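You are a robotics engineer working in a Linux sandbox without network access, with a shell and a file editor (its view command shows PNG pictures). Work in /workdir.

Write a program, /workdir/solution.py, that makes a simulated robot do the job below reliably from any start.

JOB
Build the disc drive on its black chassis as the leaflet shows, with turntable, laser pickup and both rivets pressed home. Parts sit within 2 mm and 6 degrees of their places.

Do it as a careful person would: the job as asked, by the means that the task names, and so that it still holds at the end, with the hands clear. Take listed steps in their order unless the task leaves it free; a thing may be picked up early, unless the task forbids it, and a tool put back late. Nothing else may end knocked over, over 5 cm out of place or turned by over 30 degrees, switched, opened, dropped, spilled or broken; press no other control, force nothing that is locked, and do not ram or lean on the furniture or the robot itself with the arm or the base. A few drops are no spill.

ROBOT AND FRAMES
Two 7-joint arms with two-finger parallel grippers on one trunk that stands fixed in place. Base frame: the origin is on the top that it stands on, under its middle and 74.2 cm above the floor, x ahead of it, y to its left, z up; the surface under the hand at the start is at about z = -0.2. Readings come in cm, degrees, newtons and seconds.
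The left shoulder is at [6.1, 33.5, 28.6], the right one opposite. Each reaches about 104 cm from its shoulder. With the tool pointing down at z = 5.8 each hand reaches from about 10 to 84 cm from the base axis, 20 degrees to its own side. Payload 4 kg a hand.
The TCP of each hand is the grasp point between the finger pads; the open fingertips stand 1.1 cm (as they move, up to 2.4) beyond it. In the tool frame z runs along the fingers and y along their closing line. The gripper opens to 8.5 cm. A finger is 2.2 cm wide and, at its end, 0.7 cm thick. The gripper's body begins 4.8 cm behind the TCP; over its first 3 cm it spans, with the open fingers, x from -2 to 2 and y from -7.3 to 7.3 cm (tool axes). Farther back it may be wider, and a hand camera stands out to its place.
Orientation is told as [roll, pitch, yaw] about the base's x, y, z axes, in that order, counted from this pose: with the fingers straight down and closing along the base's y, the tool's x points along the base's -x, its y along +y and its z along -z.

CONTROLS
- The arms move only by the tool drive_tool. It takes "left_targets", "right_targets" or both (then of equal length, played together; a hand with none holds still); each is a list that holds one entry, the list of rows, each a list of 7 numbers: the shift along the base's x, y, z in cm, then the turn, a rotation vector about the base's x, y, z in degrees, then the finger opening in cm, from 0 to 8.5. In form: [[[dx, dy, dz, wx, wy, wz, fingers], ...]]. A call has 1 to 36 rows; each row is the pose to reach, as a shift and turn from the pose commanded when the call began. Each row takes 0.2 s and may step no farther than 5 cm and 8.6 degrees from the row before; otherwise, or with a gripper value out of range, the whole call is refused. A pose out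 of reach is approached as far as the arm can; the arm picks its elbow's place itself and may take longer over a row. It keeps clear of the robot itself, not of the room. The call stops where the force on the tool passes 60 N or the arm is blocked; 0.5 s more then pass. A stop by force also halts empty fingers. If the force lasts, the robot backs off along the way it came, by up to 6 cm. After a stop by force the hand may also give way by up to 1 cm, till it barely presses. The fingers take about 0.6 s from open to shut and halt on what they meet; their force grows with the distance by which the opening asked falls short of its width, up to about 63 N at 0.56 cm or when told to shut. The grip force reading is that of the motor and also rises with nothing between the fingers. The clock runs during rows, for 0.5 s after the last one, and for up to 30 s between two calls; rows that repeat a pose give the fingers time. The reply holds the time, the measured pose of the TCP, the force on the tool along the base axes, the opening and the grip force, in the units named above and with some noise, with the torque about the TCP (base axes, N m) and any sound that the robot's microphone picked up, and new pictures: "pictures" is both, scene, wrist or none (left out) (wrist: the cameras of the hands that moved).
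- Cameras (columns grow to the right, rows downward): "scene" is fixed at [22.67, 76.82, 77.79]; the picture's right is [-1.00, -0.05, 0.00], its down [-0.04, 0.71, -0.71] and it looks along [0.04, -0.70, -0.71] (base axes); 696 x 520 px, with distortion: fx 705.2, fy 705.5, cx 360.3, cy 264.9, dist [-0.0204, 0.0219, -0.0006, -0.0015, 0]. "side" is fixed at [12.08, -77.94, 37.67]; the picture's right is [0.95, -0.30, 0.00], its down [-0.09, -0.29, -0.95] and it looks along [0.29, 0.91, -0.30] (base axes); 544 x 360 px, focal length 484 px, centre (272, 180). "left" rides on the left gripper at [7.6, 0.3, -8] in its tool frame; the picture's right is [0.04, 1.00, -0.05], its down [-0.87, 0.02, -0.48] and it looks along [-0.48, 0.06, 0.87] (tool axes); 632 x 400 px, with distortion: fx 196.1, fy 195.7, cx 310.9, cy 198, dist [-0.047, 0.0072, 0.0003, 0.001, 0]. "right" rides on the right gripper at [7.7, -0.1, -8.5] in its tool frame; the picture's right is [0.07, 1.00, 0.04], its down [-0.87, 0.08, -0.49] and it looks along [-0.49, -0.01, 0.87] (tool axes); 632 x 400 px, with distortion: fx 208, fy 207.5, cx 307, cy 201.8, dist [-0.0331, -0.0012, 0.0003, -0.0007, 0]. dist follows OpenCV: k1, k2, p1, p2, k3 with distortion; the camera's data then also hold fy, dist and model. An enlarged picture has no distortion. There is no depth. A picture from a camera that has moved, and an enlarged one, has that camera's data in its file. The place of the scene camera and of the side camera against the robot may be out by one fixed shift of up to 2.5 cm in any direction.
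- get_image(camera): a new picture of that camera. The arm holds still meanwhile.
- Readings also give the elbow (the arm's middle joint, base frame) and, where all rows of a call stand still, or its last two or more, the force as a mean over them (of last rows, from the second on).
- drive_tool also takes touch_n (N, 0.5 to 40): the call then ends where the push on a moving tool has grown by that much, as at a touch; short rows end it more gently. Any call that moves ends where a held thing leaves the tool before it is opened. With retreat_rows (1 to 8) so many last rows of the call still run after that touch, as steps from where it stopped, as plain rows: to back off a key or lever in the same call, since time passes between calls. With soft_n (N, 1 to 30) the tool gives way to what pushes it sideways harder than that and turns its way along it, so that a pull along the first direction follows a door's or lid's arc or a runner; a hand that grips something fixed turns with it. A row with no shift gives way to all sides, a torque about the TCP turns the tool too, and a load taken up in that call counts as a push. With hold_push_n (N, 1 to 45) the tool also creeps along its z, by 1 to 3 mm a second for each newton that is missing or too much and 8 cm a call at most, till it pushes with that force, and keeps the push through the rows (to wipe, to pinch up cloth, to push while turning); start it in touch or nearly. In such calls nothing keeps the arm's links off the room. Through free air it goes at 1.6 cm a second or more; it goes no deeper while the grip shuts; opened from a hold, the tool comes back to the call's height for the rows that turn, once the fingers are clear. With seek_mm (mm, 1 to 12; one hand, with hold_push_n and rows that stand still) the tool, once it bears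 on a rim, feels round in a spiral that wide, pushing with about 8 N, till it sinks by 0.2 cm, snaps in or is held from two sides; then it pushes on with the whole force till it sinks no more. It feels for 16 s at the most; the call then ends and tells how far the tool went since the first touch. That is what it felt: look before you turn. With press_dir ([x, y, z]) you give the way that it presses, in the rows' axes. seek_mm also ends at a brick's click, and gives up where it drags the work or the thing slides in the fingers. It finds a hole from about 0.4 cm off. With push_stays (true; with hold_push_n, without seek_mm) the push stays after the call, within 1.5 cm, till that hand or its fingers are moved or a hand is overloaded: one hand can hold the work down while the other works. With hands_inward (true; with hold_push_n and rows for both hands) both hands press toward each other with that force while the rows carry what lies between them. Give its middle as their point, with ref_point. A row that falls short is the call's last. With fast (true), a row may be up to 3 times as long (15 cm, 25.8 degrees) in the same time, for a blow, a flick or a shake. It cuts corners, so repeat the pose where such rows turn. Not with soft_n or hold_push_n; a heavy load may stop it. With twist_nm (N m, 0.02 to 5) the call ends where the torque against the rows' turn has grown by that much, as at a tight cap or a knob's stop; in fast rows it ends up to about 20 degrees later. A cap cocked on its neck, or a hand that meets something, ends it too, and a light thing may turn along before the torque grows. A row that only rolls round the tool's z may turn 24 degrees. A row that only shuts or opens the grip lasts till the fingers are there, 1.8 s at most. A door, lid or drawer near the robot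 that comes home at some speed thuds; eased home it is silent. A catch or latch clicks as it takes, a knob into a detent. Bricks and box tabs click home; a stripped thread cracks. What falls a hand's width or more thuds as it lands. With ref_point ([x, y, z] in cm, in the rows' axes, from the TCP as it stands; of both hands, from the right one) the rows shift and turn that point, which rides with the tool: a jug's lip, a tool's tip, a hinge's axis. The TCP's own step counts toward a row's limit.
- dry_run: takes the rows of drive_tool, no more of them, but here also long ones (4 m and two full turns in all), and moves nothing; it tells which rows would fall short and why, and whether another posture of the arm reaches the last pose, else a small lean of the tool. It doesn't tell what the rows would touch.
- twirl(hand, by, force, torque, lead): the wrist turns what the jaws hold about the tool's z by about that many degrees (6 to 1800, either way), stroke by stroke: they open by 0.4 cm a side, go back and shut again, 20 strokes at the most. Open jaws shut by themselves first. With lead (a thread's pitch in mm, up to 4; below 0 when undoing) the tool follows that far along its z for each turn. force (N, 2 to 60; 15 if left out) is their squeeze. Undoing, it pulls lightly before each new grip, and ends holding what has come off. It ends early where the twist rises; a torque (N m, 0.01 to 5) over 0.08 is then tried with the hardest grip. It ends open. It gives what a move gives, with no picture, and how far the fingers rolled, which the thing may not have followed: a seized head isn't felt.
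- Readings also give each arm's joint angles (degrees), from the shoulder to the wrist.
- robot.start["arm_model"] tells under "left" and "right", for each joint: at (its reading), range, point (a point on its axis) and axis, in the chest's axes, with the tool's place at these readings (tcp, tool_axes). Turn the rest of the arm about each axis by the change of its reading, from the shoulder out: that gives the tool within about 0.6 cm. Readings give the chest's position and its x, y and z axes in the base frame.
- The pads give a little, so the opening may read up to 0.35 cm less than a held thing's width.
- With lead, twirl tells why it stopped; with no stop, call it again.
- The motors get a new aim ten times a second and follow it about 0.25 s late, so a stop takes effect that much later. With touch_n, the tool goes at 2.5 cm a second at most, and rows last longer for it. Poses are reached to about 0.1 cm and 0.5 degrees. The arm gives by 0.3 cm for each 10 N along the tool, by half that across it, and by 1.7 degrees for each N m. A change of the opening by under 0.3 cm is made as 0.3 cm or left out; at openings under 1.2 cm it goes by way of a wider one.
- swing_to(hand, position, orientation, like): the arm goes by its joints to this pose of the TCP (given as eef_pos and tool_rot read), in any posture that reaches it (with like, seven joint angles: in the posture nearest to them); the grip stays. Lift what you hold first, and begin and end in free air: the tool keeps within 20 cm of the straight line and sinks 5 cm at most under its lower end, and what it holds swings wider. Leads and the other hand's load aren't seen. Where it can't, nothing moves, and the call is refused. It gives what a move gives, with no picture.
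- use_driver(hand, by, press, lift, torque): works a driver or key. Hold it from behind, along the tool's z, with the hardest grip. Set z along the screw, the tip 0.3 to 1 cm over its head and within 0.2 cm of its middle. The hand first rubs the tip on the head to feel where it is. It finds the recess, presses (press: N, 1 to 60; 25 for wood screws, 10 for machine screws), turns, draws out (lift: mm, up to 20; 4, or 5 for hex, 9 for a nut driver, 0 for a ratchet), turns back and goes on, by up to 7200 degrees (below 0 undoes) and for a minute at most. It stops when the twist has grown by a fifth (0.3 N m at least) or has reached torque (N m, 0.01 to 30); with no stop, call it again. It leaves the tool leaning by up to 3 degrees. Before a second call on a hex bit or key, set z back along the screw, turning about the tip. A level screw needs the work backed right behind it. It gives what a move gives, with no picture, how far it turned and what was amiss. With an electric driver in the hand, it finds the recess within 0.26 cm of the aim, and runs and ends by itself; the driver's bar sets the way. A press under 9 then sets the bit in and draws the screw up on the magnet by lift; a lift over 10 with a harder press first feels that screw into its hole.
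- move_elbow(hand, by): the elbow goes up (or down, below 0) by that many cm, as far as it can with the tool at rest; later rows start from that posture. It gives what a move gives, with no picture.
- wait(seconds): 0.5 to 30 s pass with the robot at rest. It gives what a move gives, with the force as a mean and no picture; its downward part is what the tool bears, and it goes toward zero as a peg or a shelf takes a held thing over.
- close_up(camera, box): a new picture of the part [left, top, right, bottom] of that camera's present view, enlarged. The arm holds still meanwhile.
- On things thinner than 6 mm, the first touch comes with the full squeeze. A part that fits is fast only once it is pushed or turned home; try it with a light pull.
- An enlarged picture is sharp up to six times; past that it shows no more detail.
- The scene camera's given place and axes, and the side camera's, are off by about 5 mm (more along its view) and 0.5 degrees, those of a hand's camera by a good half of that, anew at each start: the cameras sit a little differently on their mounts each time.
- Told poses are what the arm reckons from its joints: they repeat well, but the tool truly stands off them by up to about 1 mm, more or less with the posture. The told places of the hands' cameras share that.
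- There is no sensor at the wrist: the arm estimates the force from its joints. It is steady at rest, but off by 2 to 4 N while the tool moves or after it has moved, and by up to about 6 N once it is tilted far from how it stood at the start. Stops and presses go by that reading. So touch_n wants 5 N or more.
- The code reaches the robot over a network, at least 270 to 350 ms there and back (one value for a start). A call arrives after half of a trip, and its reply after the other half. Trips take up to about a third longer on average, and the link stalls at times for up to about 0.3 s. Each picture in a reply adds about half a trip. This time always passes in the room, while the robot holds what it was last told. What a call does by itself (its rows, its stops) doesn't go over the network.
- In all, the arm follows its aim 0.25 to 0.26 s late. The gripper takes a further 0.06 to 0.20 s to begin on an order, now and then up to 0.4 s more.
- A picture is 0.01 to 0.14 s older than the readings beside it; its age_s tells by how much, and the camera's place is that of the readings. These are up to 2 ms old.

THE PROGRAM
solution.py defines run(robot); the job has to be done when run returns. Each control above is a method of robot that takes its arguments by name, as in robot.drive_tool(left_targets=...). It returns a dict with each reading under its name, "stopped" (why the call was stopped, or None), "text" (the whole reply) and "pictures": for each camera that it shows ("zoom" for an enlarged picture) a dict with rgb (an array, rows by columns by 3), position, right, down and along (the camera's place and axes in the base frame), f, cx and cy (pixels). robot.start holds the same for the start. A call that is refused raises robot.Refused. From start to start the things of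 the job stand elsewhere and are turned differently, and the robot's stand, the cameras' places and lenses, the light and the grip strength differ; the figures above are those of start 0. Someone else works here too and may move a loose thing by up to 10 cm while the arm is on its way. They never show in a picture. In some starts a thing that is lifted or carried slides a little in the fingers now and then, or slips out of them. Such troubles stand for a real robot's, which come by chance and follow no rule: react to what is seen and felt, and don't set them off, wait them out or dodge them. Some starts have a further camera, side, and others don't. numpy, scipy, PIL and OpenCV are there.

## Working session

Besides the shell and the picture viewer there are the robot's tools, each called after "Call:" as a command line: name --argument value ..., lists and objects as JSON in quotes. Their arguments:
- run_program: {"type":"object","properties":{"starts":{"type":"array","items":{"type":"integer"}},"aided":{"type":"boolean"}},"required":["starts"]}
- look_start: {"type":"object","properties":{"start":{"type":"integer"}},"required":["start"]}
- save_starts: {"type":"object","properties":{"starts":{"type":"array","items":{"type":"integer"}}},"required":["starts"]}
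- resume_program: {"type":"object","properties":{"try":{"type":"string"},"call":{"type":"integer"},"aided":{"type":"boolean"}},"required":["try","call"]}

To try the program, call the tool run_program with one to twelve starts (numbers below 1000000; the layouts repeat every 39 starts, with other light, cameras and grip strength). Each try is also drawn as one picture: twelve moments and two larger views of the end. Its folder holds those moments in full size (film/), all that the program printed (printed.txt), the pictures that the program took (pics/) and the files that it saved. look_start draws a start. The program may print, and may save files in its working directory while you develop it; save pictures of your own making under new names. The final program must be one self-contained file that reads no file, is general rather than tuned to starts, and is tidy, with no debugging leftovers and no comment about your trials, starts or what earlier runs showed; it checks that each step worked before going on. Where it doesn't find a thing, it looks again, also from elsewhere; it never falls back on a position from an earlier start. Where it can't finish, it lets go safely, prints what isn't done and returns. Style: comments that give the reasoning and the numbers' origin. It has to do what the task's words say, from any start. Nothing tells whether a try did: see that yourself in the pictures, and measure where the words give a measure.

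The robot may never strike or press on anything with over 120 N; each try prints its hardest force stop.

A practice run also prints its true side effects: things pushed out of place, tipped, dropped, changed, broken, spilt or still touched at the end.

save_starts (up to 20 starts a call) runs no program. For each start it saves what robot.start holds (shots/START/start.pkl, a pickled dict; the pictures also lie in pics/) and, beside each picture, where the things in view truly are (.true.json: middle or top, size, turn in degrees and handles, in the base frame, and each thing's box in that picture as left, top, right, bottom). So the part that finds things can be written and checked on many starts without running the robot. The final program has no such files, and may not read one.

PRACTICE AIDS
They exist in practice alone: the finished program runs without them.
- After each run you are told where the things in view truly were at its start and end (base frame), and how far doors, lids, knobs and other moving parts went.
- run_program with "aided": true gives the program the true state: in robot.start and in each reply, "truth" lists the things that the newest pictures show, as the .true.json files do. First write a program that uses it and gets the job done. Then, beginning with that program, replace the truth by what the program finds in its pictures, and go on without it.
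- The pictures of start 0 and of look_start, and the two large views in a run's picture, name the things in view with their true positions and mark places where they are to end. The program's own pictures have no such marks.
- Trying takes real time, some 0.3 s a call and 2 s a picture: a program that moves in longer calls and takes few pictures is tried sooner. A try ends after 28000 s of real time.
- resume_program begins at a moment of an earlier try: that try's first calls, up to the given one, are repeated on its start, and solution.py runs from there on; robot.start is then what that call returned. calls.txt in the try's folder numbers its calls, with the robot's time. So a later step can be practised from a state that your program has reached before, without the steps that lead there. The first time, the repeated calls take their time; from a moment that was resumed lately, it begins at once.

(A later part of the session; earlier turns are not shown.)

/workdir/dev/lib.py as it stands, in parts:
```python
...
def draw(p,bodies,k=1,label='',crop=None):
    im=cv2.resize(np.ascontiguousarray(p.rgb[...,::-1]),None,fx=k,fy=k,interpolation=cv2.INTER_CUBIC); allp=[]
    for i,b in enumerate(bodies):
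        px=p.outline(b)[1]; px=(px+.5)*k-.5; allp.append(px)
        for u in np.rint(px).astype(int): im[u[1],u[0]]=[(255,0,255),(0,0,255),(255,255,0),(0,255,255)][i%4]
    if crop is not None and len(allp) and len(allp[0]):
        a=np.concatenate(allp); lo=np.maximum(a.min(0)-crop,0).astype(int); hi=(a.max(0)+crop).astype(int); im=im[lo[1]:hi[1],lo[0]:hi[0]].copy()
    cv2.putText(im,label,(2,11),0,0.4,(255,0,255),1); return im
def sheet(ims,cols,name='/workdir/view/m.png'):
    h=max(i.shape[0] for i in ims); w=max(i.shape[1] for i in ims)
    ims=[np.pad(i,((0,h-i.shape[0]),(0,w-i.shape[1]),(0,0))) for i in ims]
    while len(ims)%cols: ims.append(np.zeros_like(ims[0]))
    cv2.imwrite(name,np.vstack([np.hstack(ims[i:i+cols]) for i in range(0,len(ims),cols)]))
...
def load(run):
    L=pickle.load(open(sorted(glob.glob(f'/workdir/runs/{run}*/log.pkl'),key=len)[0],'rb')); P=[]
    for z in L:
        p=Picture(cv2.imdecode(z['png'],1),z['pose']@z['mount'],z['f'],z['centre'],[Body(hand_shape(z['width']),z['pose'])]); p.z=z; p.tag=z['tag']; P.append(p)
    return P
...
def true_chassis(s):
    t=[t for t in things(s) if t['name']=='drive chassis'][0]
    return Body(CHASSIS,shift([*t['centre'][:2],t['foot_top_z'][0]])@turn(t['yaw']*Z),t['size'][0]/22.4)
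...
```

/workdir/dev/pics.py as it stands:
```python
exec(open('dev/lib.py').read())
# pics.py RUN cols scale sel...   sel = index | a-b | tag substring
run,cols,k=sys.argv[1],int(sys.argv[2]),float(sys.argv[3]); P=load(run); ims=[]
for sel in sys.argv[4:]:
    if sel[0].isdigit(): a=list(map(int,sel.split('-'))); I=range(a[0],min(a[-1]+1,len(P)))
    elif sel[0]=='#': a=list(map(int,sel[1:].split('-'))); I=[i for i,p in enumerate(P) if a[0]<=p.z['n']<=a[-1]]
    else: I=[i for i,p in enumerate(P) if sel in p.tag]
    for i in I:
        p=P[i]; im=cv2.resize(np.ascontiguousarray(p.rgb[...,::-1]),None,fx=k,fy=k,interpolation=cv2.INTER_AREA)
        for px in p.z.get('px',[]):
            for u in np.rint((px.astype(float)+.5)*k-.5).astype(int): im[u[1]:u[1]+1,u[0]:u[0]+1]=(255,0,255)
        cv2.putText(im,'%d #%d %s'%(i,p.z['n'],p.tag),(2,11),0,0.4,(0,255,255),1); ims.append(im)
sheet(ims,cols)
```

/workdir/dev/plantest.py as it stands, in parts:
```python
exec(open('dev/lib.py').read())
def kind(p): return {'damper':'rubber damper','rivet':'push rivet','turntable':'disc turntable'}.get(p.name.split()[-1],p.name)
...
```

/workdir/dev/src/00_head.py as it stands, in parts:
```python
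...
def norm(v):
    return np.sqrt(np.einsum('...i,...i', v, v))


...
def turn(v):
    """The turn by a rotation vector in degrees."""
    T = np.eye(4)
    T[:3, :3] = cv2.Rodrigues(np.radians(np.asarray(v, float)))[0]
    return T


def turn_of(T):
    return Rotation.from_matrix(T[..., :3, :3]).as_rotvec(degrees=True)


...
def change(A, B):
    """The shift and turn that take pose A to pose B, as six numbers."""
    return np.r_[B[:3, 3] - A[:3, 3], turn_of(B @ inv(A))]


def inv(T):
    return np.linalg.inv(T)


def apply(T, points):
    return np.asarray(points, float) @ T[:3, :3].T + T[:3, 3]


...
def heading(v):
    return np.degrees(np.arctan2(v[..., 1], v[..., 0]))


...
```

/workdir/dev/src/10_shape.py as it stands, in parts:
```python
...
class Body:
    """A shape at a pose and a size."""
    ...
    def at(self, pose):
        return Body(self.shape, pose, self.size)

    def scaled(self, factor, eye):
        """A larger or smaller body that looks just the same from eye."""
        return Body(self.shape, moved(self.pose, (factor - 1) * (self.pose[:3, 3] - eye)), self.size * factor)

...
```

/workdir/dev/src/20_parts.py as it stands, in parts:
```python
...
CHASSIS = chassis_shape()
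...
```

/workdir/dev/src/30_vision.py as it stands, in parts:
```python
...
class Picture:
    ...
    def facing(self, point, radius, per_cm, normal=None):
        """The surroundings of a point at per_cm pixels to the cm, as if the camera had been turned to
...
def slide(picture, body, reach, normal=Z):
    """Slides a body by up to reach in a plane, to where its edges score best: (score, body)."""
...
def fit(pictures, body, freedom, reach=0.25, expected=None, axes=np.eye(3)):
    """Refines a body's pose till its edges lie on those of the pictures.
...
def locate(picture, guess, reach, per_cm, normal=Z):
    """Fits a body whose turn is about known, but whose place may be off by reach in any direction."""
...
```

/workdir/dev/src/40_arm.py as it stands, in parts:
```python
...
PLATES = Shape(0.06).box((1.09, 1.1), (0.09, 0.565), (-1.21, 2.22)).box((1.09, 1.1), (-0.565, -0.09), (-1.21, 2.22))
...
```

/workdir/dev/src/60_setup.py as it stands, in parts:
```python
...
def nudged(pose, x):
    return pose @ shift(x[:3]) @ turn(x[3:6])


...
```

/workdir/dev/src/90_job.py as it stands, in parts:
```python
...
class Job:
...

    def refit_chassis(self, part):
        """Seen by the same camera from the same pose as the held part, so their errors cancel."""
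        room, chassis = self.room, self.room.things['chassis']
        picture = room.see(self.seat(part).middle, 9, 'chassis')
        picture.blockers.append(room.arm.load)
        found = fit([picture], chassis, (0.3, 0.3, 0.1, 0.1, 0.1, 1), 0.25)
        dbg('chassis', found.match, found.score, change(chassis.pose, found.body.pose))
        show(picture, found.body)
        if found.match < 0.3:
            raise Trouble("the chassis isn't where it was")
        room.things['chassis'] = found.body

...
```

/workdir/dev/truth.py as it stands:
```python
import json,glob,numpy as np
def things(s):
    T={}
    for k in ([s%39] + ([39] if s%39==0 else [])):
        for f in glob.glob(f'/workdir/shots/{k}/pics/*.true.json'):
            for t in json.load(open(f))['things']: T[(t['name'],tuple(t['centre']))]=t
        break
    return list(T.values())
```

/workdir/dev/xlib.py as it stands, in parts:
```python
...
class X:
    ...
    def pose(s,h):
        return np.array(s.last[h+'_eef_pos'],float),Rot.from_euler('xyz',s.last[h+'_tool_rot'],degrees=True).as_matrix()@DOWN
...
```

```bash
cd /workdir && cat dev/src/60_setup.py | sed -n '/^def calibrate/,/^def find_leaflet/p;/^def set_up/,$p'; for r in runs/018*; do echo "$(basename $r | cut -c10-) $(dev/lg $(basename $r) | grep -a '^lay_out' | tail -2 | sed 's/lay_out//; s/\[[^[]*$//' | paste -s)"; done
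```

```text
def calibrate(room, arm, pads):
    """Finds how a camera really sits on its hand, along with the chassis's pose and size.

    They are right when views of the chassis from several sides agree and the pads show where they are.
    The black chassis also serves as a grey card for the camera's colour cast.
    """
    chassis, views, greys = room.things['chassis'], [], []
    # Views side by side give the size, turned and leaning ones the mount. The later ones are spares.
    for along, spin, lean in (-5, -50, 0), (5, -50, 0), (0, 60, 0), (0, 60, 0.5), (5, 0, 0), (-5, 0, 0), (0, -90, 0.3):
        if len(views) == 4:
            break
        toward = unit(lean * unit((chassis.middle - arm.shoulder) * (1, 1, 0)) - Z) if lean else None
        try:
            room.view_from(chassis.world((along, 0, 3)), 25, [arm], toward, spin=spin * np.sign(-arm.shoulder[1]))
        except Trouble:
            continue
        picture = room.see(chassis.middle, 9, 'chassis')
        found = locate(picture, chassis, 1.5, 11)
        if found.match > 0.45:
            views.append((arm.pose, found.body.at(inv(picture.camera) @ found.body.pose)))
            greys.append(unit(picture.colour(picture.project(found.body.world(np.c_[3 * circle(40) + (3, 0), [FLOOR] * 40])))))
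    if len(views) < 3:
        raise Trouble("the %s camera doesn't show the chassis clearly" % arm.side)

    def misfit(x):
        mount = nudged(arm.told_mount, x[7:])
        seen = [change(nudged(chassis.pose, x), tool @ mount @ body.scaled(x[6] / body.size, 0).pose) for tool, body in views]
        return np.r_[np.ravel(np.divide(seen, (0.03, 0.03, 0.03, 0.1, 0.1, 0.06))),      # how far views scatter
                     (apply(mount, pads) - np.mean(PLATES.bounds, 0)) / 0.03,
                     turn_of(nudged(chassis.pose, x) @ turn(-heading(chassis.pose[:3, 0]) * Z))[:2] / 0.1,    # it lies level
                     x[7:] / 0.35]                                                       # a mount's told error

    x = least_squares(misfit, np.r_[np.zeros(6), chassis.size, np.zeros(6)], loss='soft_l1', f_scale=2).x
    dbg('calibration', misfit(x), x[7:])
    arm.mount = nudged(arm.told_mount, x[7:])
    arm.gains = np.mean(greys, 0).max() / np.mean(greys, 0)
    lay_out(room, Body(CHASSIS, nudged(chassis.pose, x), x[6]))


def lay_out(room, chassis):
    """Notes the chassis, and what goes with it: the board under it and the top under that."""
    pose = moved(chassis.pose, turned=swing(chassis.axis, Z))
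    room.things.update(chassis=chassis.at(pose), board=Body(BOARD, pose, chassis.size),
                       block=Body(BLOCK, pose, chassis.size), outskirts=Body(OUTSKIRTS, pose))
    room.table = pose[2, 3] - BOARD_THICK * chassis.size


def behind_board(room):
    """The pose of a leaflet that leans back right behind the middle of the board."""
    board = room.things['board']
    return board.pose @ shift((0, BOARD.bounds[1][1] + 2, room.table - board.pose[2, 3])) @ turn(LEAFLET_LEAN * X)


def find_leaflet(room):
def set_up(room):
    pads = {}
    for arm in reversed(room.arms):
        arm.limber_up()
        pads[arm] = sight_pads(arm)
        arm.opening = WIDEST
    room.arm = room.arms[1]
    room.park()
    room.arm = room.arms[0]
    lay_out(room, find_chassis(room))
    room.things['leaflet'] = Body(LEAFLET_STRIP, behind_board(room))
    for arm in sorted(room.arms, key=lambda arm: arm is not room.arm):
        calibrate(room, arm, pads[arm])
    find_leaflet(room)
101  [30.03 -16.95 0.71] -95.76 0.94 [-0.23 0.03 0.58 -0.03 0.21 -0.16] 	 [29.95 -16.96 0.6] -95.67 0.95 [-0.01 -0.19 0.1 0.01 0.03 -0.09] 
107  [35.82 -15.54 0.59] -89.77 1.01 [-0.07 -0.02 0.23 -0.23 -0.15 -0.03] 	 [35.77 -15.52 0.64] -89.92 1 [-0.14 0.07 0.43 -0.01 -0.32 0.08] 
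108  [34.48 3.53 0.74] -84.27 0.96 [-0.26 -0.4 0.51 -0.18 0.29 0.03] 	 [34.54 3.58 0.68] -84.21 0.96 [-0.11 -0.15 -0.09 0.04 0.3 -0.17] 
79  [33.88 -9 -0.06] -94.13 0.95 [-0.12 -0.4 -0.1 0.29 -0.05 0.23] 	 [33.83 -9.13 -0.06] -94.12 0.94 [0.16 -0.11 -0.39 -0.14 -0.03 -0.07] 
80  [35.79 -17.47 0.07] -92.04 0.99 [-0.01 -0.34 -0.54 0.14 0.3 0.09] 	 [35.69 -17.49 0.14] -91.96 0.99 [-0.02 -0.03 0.23 -0.13 -0.13 -0.36] 
81  [29.4 3.69 0.58] -92.09 1 [0.09 0.06 -0.01 -0.03 -0.05 0.34] 	 [29.44 3.68 0.59] -92.05 1 [-0.1 -0.02 -0.2 -0.09 -0.1 0.46] 
87  [35.86 -1.25 0.48] -85.1 1.01 [-0.1 -0.13 0.17 0.18 -0.19 -0.04] 	 [35.86 -0.92 0.61] -84.47 1 [0.16 -0.52 -0.52 0.36 -0.31 -0.05] 
89  [34.33 6.35 0.09] -87.04 1.01 [0.56 0.22 -0.45 0.29 0.19 -0.12] 	 [34.28 6.35 0.04] -87.07 1.01 [-0.1 0.23 0.49 -0.13 -0.11 -0.14] 
90  [35.72 -3.33 -0.16] -83.84 0.98 [0.02 -0.21 0.38 -0.15 0.21 -0.2] 	 [35.75 -3.4 0.01] -84.08 0.98 [0.01 -0.1 0.38 0.04 0.38 0.16] 
91  [33.9 -8.4 0.71] -89.51 0.94 [0.05 -0.11 0.43 -0.17 -0.05 -0.08] 	 [33.88 -8.42 0.59] -89.64 0.94 [-0.07 0.46 0.37 0.1 0.14 -0.15] 
97  [34.81 -13.75 0.37] -90.56 0.96 [-0.12 0.2 0.31 0.02 0.29 0.15] 	 [34.77 -13.69 0.42] -90.42 0.96 [-0.32 -0.31 0.58 -0.06 0.33 -0.24] 
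98  [34.8 3.87 -0.07] -91.5 1 [-0.04 0.11 0 -0.35 0.07 -0.2] 	 [34.79 3.88 -0.18] -91.54 1.01 [0.15 -0.28 0.24 -0.11 -0.04 -0.31] 
```

```bash
cd /workdir && dev/lg 018_start87 | grep -a '^calibration'; sed -n '/^def sight_pads/,/^def /p' dev/src/60_setup.py; dev/lg 018_start87 | awk '/^==/{n=$2" "$3} /^plan/{a=$4} /^before grip/{printf "%s %s %s %s | ",substr(n,1,9),substr(a,1,1),$6,$7} /^chassis/{printf "c%s %s %s; ",$4,$5,$9}'; echo; dev/lg 018_start87 | awk '/^lay_out/{k++} k==2' | grep -a drive | cut -c1-130 | tail -5; cat > /tmp/d7.py <<'E'
exec(open('dev/lib.py').read())
P=load('018_start87'); ch=true_chassis(9)
print([(i,p.z['side'],p.z['n']) for i,p in enumerate(P[:14])])
ims=[]
for i,p in enumerate(P[:14]):
    if p.z['side']=='left':
        if p.z['width']<1:
            p.camera=p.z['pose']@[q for q in P if q.z['side']=='left'][-1].z['mount']; p.blockers=[]; ims.append(cv2.resize(draw(p,[Body(PLATES,p.z['pose'])],2,crop=40),None,fx=1,fy=1))
        else:
            f=locate(p,ch,1.5,11); ims.append(draw(p,[f.body],0.7,'%.2f'%f.match)); print(change(ch.pose,f.body.pose))
sheet(ims[:5],3)
E
python3 /tmp/d7.py
```

```text
calibration [0.11 -0.31 0.28 -1.73 0.48 0.43 -0.16 0.11 -0.22 0.56 0.27 -0.91 -0.29 0.11 -0.03 0.36 -0.18 0.64 0.34 0.08 -0.03 1 0.42 -0.2 -0.38 0.03 -0.04 0.49 1.1 -0.38 -0.02 0.58 -0.52 -0.44 -0.36] [-0.13 -0.01 0.2 -0.18 -0.15 -0.13]
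calibration [-0.52 0.63 -0.56 -0.85 2.73 0.4 -2.93 -2 0.6 2.19 1.24 -1.93 0.27 -1.23 -1.2 1.19 0.66 -0.77 5.82 5.03 1.14 -0.11 -2.71 3.34 -3.47 -0.33 -0.68 2.76 3.08 -1.34 0.47 -1.6 -0.91 -0.74 -0.69] [-0.47 0.17 -0.56 -0.32 -0.26 -0.24]
def sight_pads(arm):
    """Where the middle of the shut pads' pale sides is in the camera's own frame."""
    arm.fingers(0)
    for _ in range(3):
        picture = arm.look(apply(arm.pose, np.mean(PLATES.bounds, 0)), 2.4)
        picture.blockers = []
        plates = Body(PLATES, arm.pose)
        normal = arm.pose[:3, 0]
        _, plates = slide(picture.facing(plates.middle, 3.8, 25, normal), plates, 1.5, normal)
        found = fit([picture], plates, (0.5, 0.5, 0.5, 0.3, 0.3, 0.3), 0.15)
        if found.match > 0.4:
            return apply(inv(picture.camera), found.body.middle)
        arm.straight(moved(arm.pose, turned=-20 * np.sign(arm.joints[6]) * arm.roll_sense * Z))    # other light
    raise Trouble("the %s camera doesn't show the fingers" % arm.side)


def nudged(pose, x):
large gea l [0.02 -0.05 | large gea l [0.15 0.02 | c[0.12 0.13 0.18]; double ge l [0.12 0.04 | c[0.03 -0.09 -0.12]; belt pull l [0.06 -0.23 | c[0 -0.04 0.03]; rear blue l [0.13 -0.06 | c[0.02 0.06 -0.06]; front blu l [0.09 0.03 | c[-0.05 -0.2 -0.09]; rear oran l [0.11 0 | c[-0.18 -0.03 -0.08]; c[0 0.01 -0.01]; c[0 -0.02 -0.01]; rear oran l [0.09 -0.11 | c[0.04 0.02 0.09]; c[0.03 0.01 -0.01]; front ora l [0.13 0.05 | c[-0.07 -0.06 -0.2]; motor fra l [0.11 -0.14 | c[-0.02 0.13 0.35]; turntable l [-0.12 -0.2 | c[0.14 0.07 -0.03]; laser pic l [-0.16 -0.05 | c[-0.12 -0.17 -0.36]; clamp bri l [-0.07 -0.18 | c[0.14 0.12 0.29]; disc clam l [0.1 0.03 | c[-0.04 0 -0.03]; rear rive l [-0.08 0.02 | rear rive l [0.37 0.12 | rear rive l [-0.05 -0.05 | rear rive l [0.2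 0.02 | rear rive l [0.32 0 | c[0.05 -0.06 0.11]; 
  #23 49/59s l drive 16  [33.81 5.47 18.89] [0.1 0 -179.7] F [1.9 2.9 -0.4] w 8.51 0.1 q [47 18 4 107 -1 53 -42]  
  #25 51/63s l drive 3  [34.7 -4.55 18.94] [-0.2 0.1 -179.8] F [0.1 3.7 1] w 8.51 0.1 q [55 28 4 91 -2 60 -50]  
  #27 56/68s l drive 12  [37.62 0.35 18.93] [0.1 0.1 90] F [0 2.1 2.5] w 8.51 0 q [33 27 -17 94 9 59 35]  
  #29 60/72s l drive 15  [29.37 0.47 16.73] [7.6 19.5 -173.3] F [2.5 1.4 1.7] w 8.51 0.1 q [78 15 14 123 24 30 -90]  
  #30 62/73s l drive 6  [26.78 0.89 16.01] [22.6 16.8 -139.4] F [1.4 3.5 1.2] w 8.51 0 q [104 16 34 130 35 24 -141]  
[(0, 'left', 4), (1, 'right', 8), (2, 'right', 11), (3, 'right', 14), (4, 'right', 16), (5, 'right', 18), (6, 'right', 20), (7, 'left', 24), (8, 'left', 26), (9, 'left', 28), (10, 'left', 31), (11, 'left', 34), (12, 'left', 36), (13, 'left', 38)]
[-0.14 -0.37 -0.85 -0.17  0.27  0.51]
[-0.22 -0.33 -0.88  0.13  0.12  0.37]
[-0.75  0.43 -0.9   0.08  0.73  0.44]
[ 0.82 -0.17 -0.51  0.18 -0.44  0.7 ]
[-0.06  0.41 -0.22  0.08  0.14  0.67]
[ 0.28 -0.06 -0.24 -1.88  0.13  0.46]
[ 0.03  0.08 -0.14  0.51  0.34  0.47]
```

View /workdir/view/m.png

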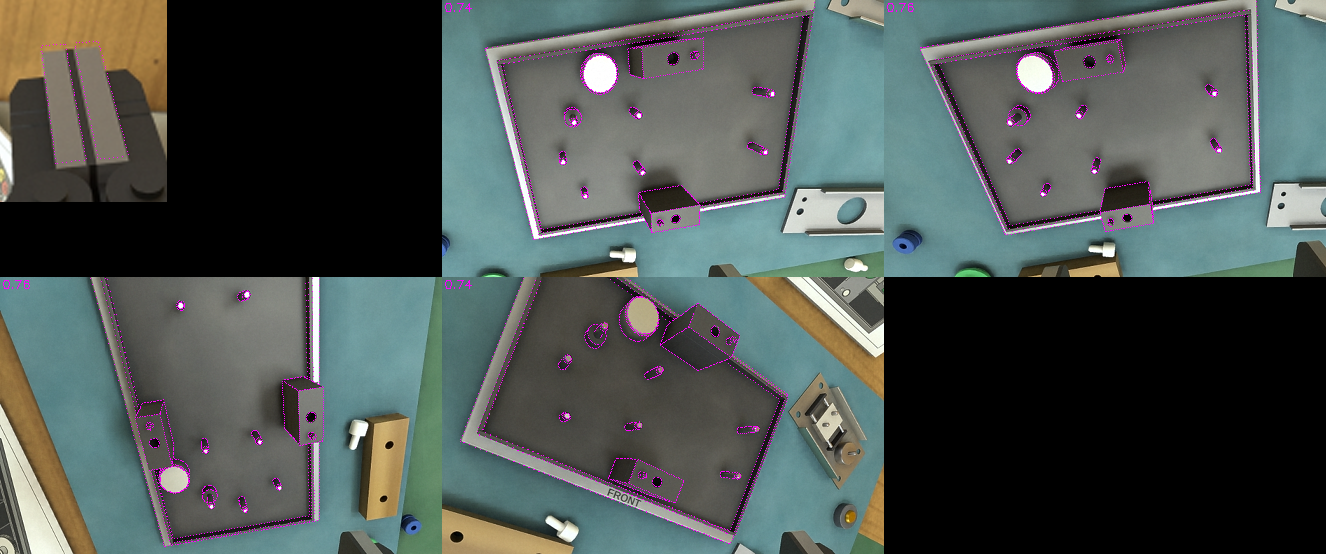

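```bash
cd /workdir && cat > /tmp/d8.py <<'E'
import glob,re,numpy as np,ast
np.set_printoptions(precision=2,suppress=True,linewidth=170)
for f in sorted(glob.glob('runs/01[68]*/log.txt')):
    bg={'l':[],'r':[]}; ch={'l':[],'r':[]}; cal=[]; gr={'l':[],'r':[]}; a='r'
    for l in open(f):
        m=re.match(r'  #\d+ \S+ ([lr])',l)
        if m: a=m[1]
        v=re.findall(r'\[[^\]]*\]',l)
        if l.startswith('before grip'): bg[a].append(np.hypot(*ast.literal_eval(v[0])[:2]))
        if l.startswith('chassis'): ch[a].append(np.hypot(*ast.literal_eval(v[0])[:2]))
        if l.startswith('grounded'): gr[a].append(ast.literal_eval(v[0])[2])
        if l.startswith('calibration'): r=np.array(ast.literal_eval(v[0])); cal.append((np.sqrt((r[:-11]**2).mean()),abs(r[-11:-8]).max()))
    print(f[14:-8],*['| %s cal %.1f pad %.1f grip %.2f/%.2f ch %.2f gr %.2f+-%.2f'%(a,*c,np.median(bg[a] or [0]),max(bg[a] or [0]),np.median(ch[a] or [0]),np.mean(gr[a] or [0]),np.std(gr[a] or [0])) for a,c in zip('rl',cal)])
E
python3 /tmp/d8.py; python3 - <<'E'
import pickle,numpy as np
np.set_printoptions(precision=2,suppress=True,linewidth=170)
s=pickle.load(open('/workdir/shots/9/start.pkl','rb')); m=s['arm_model']['left']
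for k,v in m.items(): print(k,v)
E
```

```text
102 | r cal 0.5 pad 0.9 grip 0.06/0.16 ch 0.04 gr -0.00+-0.08 | l cal 0.6 pad 1.6 grip 0.03/0.06 ch 0.03 gr -0.04+-0.06
84 | r cal 0.5 pad 0.6 grip 0.09/0.18 ch 0.04 gr -0.02+-0.06 | l cal 0.5 pad 1.4 grip 0.04/0.16 ch 0.04 gr -0.06+-0.08
88 | r cal 0.4 pad 0.6 grip 0.04/0.10 ch 0.06 gr -0.02+-0.03 | l cal 0.6 pad 1.3 grip 0.03/0.12 ch 0.02 gr -0.02+-0.04
101 | r cal 0.6 pad 2.0 grip 0.04/0.08 ch 0.03 gr -0.01+-0.05 | l cal 0.7 pad 1.6 grip 0.00/0.00 ch 0.00 gr 0.00+-0.00
107 | r cal 0.5 pad 0.6 grip 0.08/0.12 ch 0.04 gr 0.12+-0.00 | l cal 0.6 pad 0.7 grip 0.03/0.15 ch 0.03 gr -0.03+-0.04
108 | r cal 0.7 pad 0.4 grip 0.05/0.10 ch 0.15 gr -0.10+-0.01 | l cal 0.6 pad 1.2 grip 0.04/0.05 ch 0.02 gr -0.05+-0.05
79 | r cal 0.6 pad 1.0 grip 0.06/0.16 ch 0.05 gr 0.02+-0.03 | l cal 0.6 pad 0.8 grip 0.05/0.08 ch 0.03 gr 0.01+-0.04
80 | r cal 0.6 pad 0.5 grip 0.13/0.20 ch 0.07 gr 0.04+-0.01 | l cal 0.6 pad 1.4 grip 0.03/0.11 ch 0.03 gr -0.04+-0.03
81 | r cal 0.6 pad 0.7 grip 0.02/0.11 ch 0.04 gr -0.02+-0.06 | l cal 0.6 pad 0.8 grip 0.05/0.08 ch 0.14 gr -0.08+-0.05
87 | r cal 0.5 pad 0.4 grip 0.00/0.00 ch 0.00 gr 0.00+-0.00 | l cal 2.2 pad 3.5 grip 0.14/0.39 ch 0.09 gr -0.03+-0.15
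89 | r cal 0.4 pad 0.5 grip 0.06/0.13 ch 0.06 gr -0.09+-0.11 | l cal 0.5 pad 1.1 grip 0.01/0.03 ch 0.03 gr -0.10+-0.07
90 | r cal 0.5 pad 0.2 grip 0.12/0.50 ch 0.04 gr 0.03+-0.05 | l cal 0.6 pad 0.8 grip 0.08/0.16 ch 0.04 gr 0.01+-0.01
91 | r cal 0.4 pad 0.5 grip 0.06/0.15 ch 0.02 gr -0.16+-0.08 | l cal 0.6 pad 0.8 grip 0.07/0.12 ch 0.06 gr -0.07+-0.13
97 | r cal 0.6 pad 0.8 grip 0.04/0.22 ch 0.05 gr -0.05+-0.04 | l cal 0.7 pad 2.0 grip 0.02/0.02 ch 0.02 gr -0.00+-0.05
98 | r cal 0.7 pad 1.8 grip 0.00/0.00 ch 0.00 gr 0.00+-0.00 | l cal 0.6 pad 2.0 grip 0.05/0.11 ch 0.03 gr -0.07+-0.07
at [6.17, 35.16, 47.03, 77.54, -25.49, 78.02, -139.26]
range [[-175.0, 175.0], [-126.0, 126.0], [-175.0, 175.0], [2.0, 145.0], [-175.0, 175.0], [-117.0, 117.0], [-175.0, 175.0]]
point [[6.0, 33.0, -12.83], [6.06, 33.53, 0.0], [18.17, 32.87, 17.2], [30.55, 31.09, 34.13], [46.33, 43.93, 29.55], [54.19, 50.68, 27.36], [54.21, 50.68, 10.62]]
axis [[0.0, 0.0, -1.0], [0.1074, 0.9942, 0.0], [0.5726, -0.0619, 0.8175], [-0.5215, 0.7419, 0.4214], [0.7412, 0.6386, -0.2069], [-0.6526, 0.7577, 0.0004], [0.0002, 0.0008, -1.0]]
slides [False, False, False, False, False, False, False]
tcp [54.21, 50.69, -3.59]
tool_axes [[-1.0, 0.0, -0.0002], [0.0, 1.0, 0.0008], [0.0002, 0.0008, -1.0]]
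```

```bash
cd /workdir && cat > /tmp/d9.py <<'E'
exec(open('dev/lib.py').read())
P=load('018_start87'); ch=true_chassis(9); told=P[0].z['told']
p=P[0]; p.blockers=[]; plates=Body(PLATES,p.z['pose']); n=p.z['pose'][:3,0]
_,pl=slide(p.facing(plates.middle,3.8,25,n),plates,1.5,n); f=fit([p],pl,(.5,.5,.5,.3,.3,.3),.15); pads=apply(inv(p.camera),f.body.middle); print('pads',f.match,apply(told,pads)-np.mean(PLATES.bounds,0))
views=[]
for i,p in enumerate(P):
    if p.z['side']=='left' and (7<=i<=10 or p.tag.endswith('refit_chassis')):
        f=locate(p,ch,1.5,11) if i<=10 else fit([p],Body(CHASSIS,*p.z['bodies'][0]),(.5,.5,.5,1,1,1),.2)
        views.append((p.z['pose'],f.body.at(inv(p.camera)@f.body.pose)))
def misfit(x,views):
    mount=nudged(told,x[7:]); chassis=ch
    seen=[change(nudged(chassis.pose,x),tool@mount@body.scaled(x[6]/body.size,0).pose) for tool,body in views]
    return np.r_[np.ravel(np.divide(seen,(0.03,0.03,0.03,0.1,0.1,0.06))),(apply(mount,pads)-np.mean(PLATES.bounds,0))/W,turn_of(nudged(chassis.pose,x)@turn(-heading(chassis.pose[:3,0])*Z))[:2]/0.1,x[7:]/0.35]
for W,sel in (0.03,[0,1,2,3]),(0.03,[0,1,2]),(3,[0,1,2,3]),(3,list(range(12))):
    x=least_squares(misfit,np.r_[np.zeros(6),ch.size,np.zeros(6)],loss='soft_l1',f_scale=2,args=([views[i] for i in sel],)).x
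    r=misfit(x,views[:12]); print(W,sel,x,'\n',norm(r[:-11].reshape(-1,6))/2.45,r[-11:-8]*W)
sheet([draw(P[0],[fit([P[0]],pl,(.5,.5,.5,.3,.3,.3),.15).body],4,crop=40)],1)
E
python3 /tmp/d9.py
```

```text
pads 0.8644286198659344 [-0.21  0.56  0.53]
0.03 [0, 1, 2, 3] [-0.38 -0.01  0.01 -0.28  0.3   0.54  1.   -0.47  0.17 -0.56 -0.32 -0.26 -0.24] 
 [1.24 1.97 0.95 3.62 3.82 2.74 2.51 3.29 2.56 3.44 3.07 3.34] [-0.1  -0.01 -0.02]
0.03 [0, 1, 2] [-0.32 -0.03 -0.31 -0.28  0.22  0.11  1.01 -0.43  0.12 -0.58 -0.19 -0.42  0.13] 
 [0.75 1.22 0.7  6.77 2.54 1.7  1.53 3.3  3.05 2.35 1.76 2.17] [-0.03 -0.01  0.  ]
3 [0, 1, 2, 3] [-0.39 -0.05  0.36 -0.22  0.25  0.69  1.   -0.43  0.47 -0.9  -0.17 -0.17 -0.36] 
 [0.9  2.15 0.87 2.86 3.37 2.29 2.03 2.81 3.46 3.4  2.93 3.32] [-0.17  0.   -0.46]
3 [0, 1, 2, 3, 4, 5, 6, 7, 8, 9, 10, 11] [-0.35  0.06  0.24 -0.29  0.3   0.13  1.01 -0.45  0.41 -1.04 -0.15 -0.39  0.16] 
 [1.32 1.6  1.35 4.61 2.13 0.8  0.81 1.04 2.56 1.79 1.21 1.61] [-0.05 -0.07 -0.53]
```

```bash
cd /workdir && dev/seg 018_start98 'rear rivet 0' 'rear rivet 1' 330 | tail -22;  dev/lg 018_start98 | grep -a seek_mm | cut -c170-420; dev/seg 018_start98 'rear blue damper 0' 'rear blue damper 1' | head -16; cat runs/01[68]*/log.txt | awk '/^==/{n=$2" "$3} /^gripped/&&$4>1.8{k=(n~/blue|orange/?"damper":n~/rivet/?"rivet":n~/turnt/?"turn":n); a[k]=a[k] sprintf(" %.2f",$3-$2)} END{for(k in a)print k,a[k]}' | sed 's/0\././g'
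```

```text
== rear rivet 0
i(0.7 0.83 47.5) i(0.71 0.86 115.7) lies [28.5 18.07 0.51] 88.16 0.95
plan True 18.94 left 10.16 78.04 0.37 #430
before grip 0.7 0.88 63.65 [-0.05 -0.04 0 -0.06 0.03 -0.14]
  #435 l [29.12 19.53 2.59] [-0.1 -10.2 -114.2] F [0.6 -0.5 -0.1] w 2.3 0  
gripped 1.31 1.3 28.5
h(0.48 [-0.03 -0.02 0 -0.090.04) h(0.56 [-0.06 -0.11 -0.01 -2.190.98) h(0.61 [0 0 0 -0.010.01) h(0.6 [0 0 0.01 -0.010) h(0.66 [0.01 0.02 -0.11 -1.860.77)   #446 l [39.29 1.93 8.37] [0.6 78.3 -109.3] F [4.9 2.5 2.7] w 1.3 29 TOUCH 
down [0 0.01 1.1 0.17 -0.02 0.07] entry 1.31 lift 0.37
h(0.61 [0 0 0 -0.010.01) h(0.61 [0 0 0 -0.010.01) h(0.68 [0.01 0.02 -0.11 -1.780.73)   #451 l [39.33 1.9 8.33] [1.2 78.3 -108.6] F [3.3 2.8 3.1] w 1.3 28.5 TOUCH 
down [0.03 -0.01 1.04 0.12 -0.13 0.11] entry 1.31 lift 0.37
h(0.62 [0 0 0 -0.010) h(0.62 [0 0 0 -0.010) h(0.67 [0.01 0.02 -0.11 -1.570.65)   #456 l [39.3 1.86 8.31] [1.7 78.4 -108.4] F [2.4 1.7 2.4] w 1.3 29.2 TOUCH 
down [0.02 -0.03 1.02 0.18 -0.25 0.09] entry 1.31 lift 0.37
  #457 l PUSH [39.08 1.94 8.13] [13.8 80 -96.5] F [8.7 -2 9.6] w 1.3 29.1  {'the left tool went since the first touch': [-0.19 0.04 -0.16]}
sought [-0.2 0.05 0.84 1.24 -2.8 0.1]
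h(0.63 [0 0 0 -0.010.01) h(0.62 [0 0 0.01 -0.010.01) h(0.66 [0 0.01 -0.08 -1.420.73) behold 0.12 0.05 -26.89 [0 0 0.8 5.56 1.38 -0.01] #460
behold 0.1 0.04 -62.21 [0 0 0.61 7.63 -0.33 0.01] #462
behold 0.17 0.21 -47.27 [0 0 0.18 1.99 11.17 -0.01] #464
TROUBLE the rear rivet didn't stay in its seat #464
  {'the left tool went since the first touch': [-0.19 0.04 -0.16]}
43]  {'the left tool went since the first touch': [-0.27 0 -0.52]}
== rear blue damper 0
i(0.88 0.88 62.88) i(0.59 0.67 73.61) lies [30.56 30.74 0.53] 0 0.91
plan True 5.81 left 15 15.03 0.0 #110
before grip 0.67 0.77 94.26 [0.03 0.06 0 -0.01 -0.02 0]
  #115 l [31.05 30.44 2.63] [0.1 -14.9 139.7] F [1.4 0.5 -2.4] w 2.66 0.1  
gripped 1.61 1.55 3.1
h(0.48 [-0.09 0.08 0 -0.020) h(0.5 [-0.07 0.06 0 -0.77-0.31) h(0.47 [0 0 0 00) h(0.47 [0 0 0 00) h(0.47 [-0.02 -0.01 0.01 -0.130.45)   #123 l [36.34 5.17 5.92] [0.1 -15.2 40] F [2 0.5 -0.6] w 1.55 3.3 TOUCH 
h(0.44 [0 0 0 00.01) h(0.44 [0 0 0.02 00) h(0.46 [0 -0.01 0.05 0.89-0.57) half 0.08 1.98 0.26 #123
h(0.44 [0 0 0 00) h(0.44 [0 0 0.01 00) h(0.47 [-0.02 -0.02 0.05 0.79-0.43)   #130 l [36.31 5.15 5.93] [0.1 -15.2 40.1] F [2.1 0.3 1.8] w 1.55 4.1 TOUCH 
h(0.46 [0 0 0 00) h(0.45 [0 0 0.01 00) h(0.48 [-0.01 -0.01 0.05 1.13-0.85) half 0.03 2 0.25 #130
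h(0.45 [0 0 0 00) h(0.44 [0 0 0 00) h(0.46 [-0.02 -0.02 0.05 1.01-0.81)   #136 l [36.3 5.21 5.9] [-0.1 -14.8 40.1] F [1.1 1.3 0.2] w 1.55 4 TOUCH 
h(0.47 [0 0 0 00) h(0.45 [0 0 0.01 00) h(0.49 [0.01 0 0.04 1.52-1.41) half 0.06 1.98 0.31 #136
TROUBLE the rear blue damper doesn't go in #138
  #141 l [31.65 -20.78 2.66] [0.2 -15.1 48.8] F [0.7 1.7 0.6] w 1.55 4.1  
laser pickup  .02 .00 -.01 .02 .00 .00 .00 .02 .01 -.03 -.03 .00 -.01
motor frame  .01 -.02 -.02 .00 .01 -.04 .01 -.01 .02 .07 .03 .03 -.02 -.01 .03 -.02
double gear  -.02 .00 -.02 -.02 -.01 -.02 .01 .02 -.04 .00 -.02 -.01 -.05 -.03 -.01
clamp bridge  .01 -.02 .02 -.02 .01 .00 .05 .01 .01 -.02 .00
damper  -.04 .04 -.04 -.04 -.04 -.09 -.04 -.04 -.04 -.03 -.03 -.03 -.03 -.03 -.03 .00 .00 -.13 -.06 -.06 -.08 -.06 -.10 -.02 -.04 -.04 -.10 -.04 .01 -.03 -.03 -.03 -.02 -.02 -.02 -.02 -.04 -.04 -.04 -.04 .01 .01 .01 .01 .01 -.02 -.02 -.02 -.02 -.14 -.08 -.05 -.05 -.02 -.07 -.02 -.02 -.09 -.22 -.07 -.09 -.03 -.06 -.06 -.10 -.06 -.06 -.06
disc clamper  .00 -.04 -.03 .01 -.02 .00 .01 -.02 -.02 -.02 -.03
turn  .01 -.03 .00 .00 -.05 -.02 -.04 .00 .02 -.01 .02 .00 -.01 -.05
large gear  .00 .01 .01 -.03 -.01 -.02 -.03 -.02 .00 .01 -.02 -.02 -.02 -.03 -.03
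belt pulley  -.02 .00 .02 -.02 -.05 -.02 .01 -.03 -.04 .00 -.02 -.01 .00 .01 -.01
rivet  -.04 .00 .00 .00 -.03 -.03 .00 -.03 .00 .00 .00 -.05 .03 -.05 -.06 -.01 -.02 -.02 -.02 .03 -.17 -.03 -.03 -.03 .00 -.03 -.03 -.02 -.02 -.01 -.02 -.01
```

```bash
cd /workdir && dev/lg 018_start98 | awk '/^== rear rivet 0/,/^== rear rivet 1/' | grep -a '#44[0-9]\|#45[89]\|^chassis' | cut -c1-140; dev/seg 018_start98 'rear rivet 2' 'front rivet 0' 150 | tail -12 | grep -av '^h'; cat dev/crop.py; python3 dev/pics.py 018_start98 3 0.8 '#442-444' '#458-460' '#120-124'
```

```text
  #440 743/933s l move_ 1 {'by': 4.566846982109247} [39.41 1.87 9.51] [0.6 78.1 -109.3] F [2.5 2 0.6] w 1.3 29 q [74 78 14 56 34 108 -142]  
chassis 0.61 40.25 [-0.03 0.11 0.02 0.01 0.02 -0.01]
  #443 746/941s l drive 2  [39.34 1.91 8.84] [0.6 78.1 -109.3] F [3.7 1.2 1.8] w 1.3 30 q [74 78 14 55 34 108 -142]  
  #444 746/944s l drive 1  [39.34 1.9 8.84] [0.6 78.1 -109.3] F [3.7 1.4 1.7] w 1.3 29 q [74 78 14 55 34 108 -142]  
  #445 748/947s l drive 1  [39.32 1.9 8.89] [0.6 78 -109.3] F [3.4 1.5 0.7] w 1.3 28.9 q [74 78 14 55 34 108 -142]  
  #446 750/953s l drive 9 {'touch_n': 7} [39.29 1.93 8.37] [0.6 78.3 -109.3] F [4.9 2.5 2.7] w 1.3 29 q [74 79 14 55 34 108 -143] TOUCH 
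  #447 751/957s l drive 3  [39.28 1.96 9.52] [0.5 78.2 -109.3] F [3.1 1.8 -0.5] w 1.3 28.5 q [74 78 14 56 34 108 -142]  
chassis 0.62 46.24 [0.01 0 0.02 0.01 0.01 -0.01]
chassis 0.62 43.91 [-0.01 -0.02 0 0 0.01 0.01]
  #459 783/1042s l drive 1  [39.11 1.9 8.21] [14 80 -96.3] F [4.1 2.5 0.8] w 2.27 0 q [76 80 17 55 33 108 -144]  
down [0.01 -0.04 1.04 0.19 -0.18 -0.05] entry 1.31 lift 0.37
  #551 l PUSH [39.03 1.98 7.75] [13 80.7 -102.8] F [7.6 0.6 8.2] w 1.3 28.9  {'the left tool went since the first touch': [-0.27 0 -0.52]}
sought [-0.22 -0.04 0.45 1.82 -2.96 -2.56]
  #559 l [40.09 3.87 9.73] [-0.1 0.3 -121.5] F [1.8 -1.4 0.6] w 0 61.3 TOUCH 
touched [0.06 0.02 0.66 0.19 -0.12 -0.05]
  #560 l PUSH [40.11 3.87 9.69] [0.1 0.2 -121.5] F [2 0.6 12.2] w 0 60.7  
  #561 l PUSH [40.05 3.92 9.55] [0.5 0.1 -121.5] F [1.7 0.1 22.5] w 0 60.6  
  #562 l PUSH [40.08 3.95 9.06] [1 0 -121.4] F [2.1 1.8 31.9] w 0 60.9  {'heard': 'snap'}
pressed [0.05 0.1 -0.01 -0.64 -0.9 0.05] 32
behold 0.69 0.84 49.3 [0 -0.01 0.01 0.9 -0.73 0] #564
exec(open('dev/lib.py').read())
# crop.py cols scale margin RUN:call[,call] ...  crops round the shown outline, raw beside drawn
cols,k,m=int(sys.argv[1]),float(sys.argv[2]),int(sys.argv[3]); ims=[]
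for a in sys.argv[4:]:
    run,calls=a.split(':'); P=load(run)
    for c in calls.split(','):
        for p in [p for p in P if p.z['n']==int(c)]:
            im=cv2.resize(np.ascontiguousarray((255*(p.rgb[...,::-1]/255)**0.7).astype(np.uint8)),None,fx=k,fy=k,interpolation=cv2.INTER_CUBIC)
            px=[np.rint((q.astype(float)+.5)*k-.5).astype(int) for q in p.z.get('px',[]) if len(q)]
            for q in px:
                for u in q: im[u[1]:u[1]+1,u[0]:u[0]+1]=(0,255,0)
            if px:
                q=np.concatenate(px); lo=np.maximum(q.min(0)-m,0); hi=q.max(0)+m; im=im[lo[1]:hi[1],lo[0]:hi[0]].copy()
            cv2.putText(im,run[-2:]+' #'+c,(2,11),0,0.4,(0,255,255),1); ims.append(im)
sheet(ims,cols)
```

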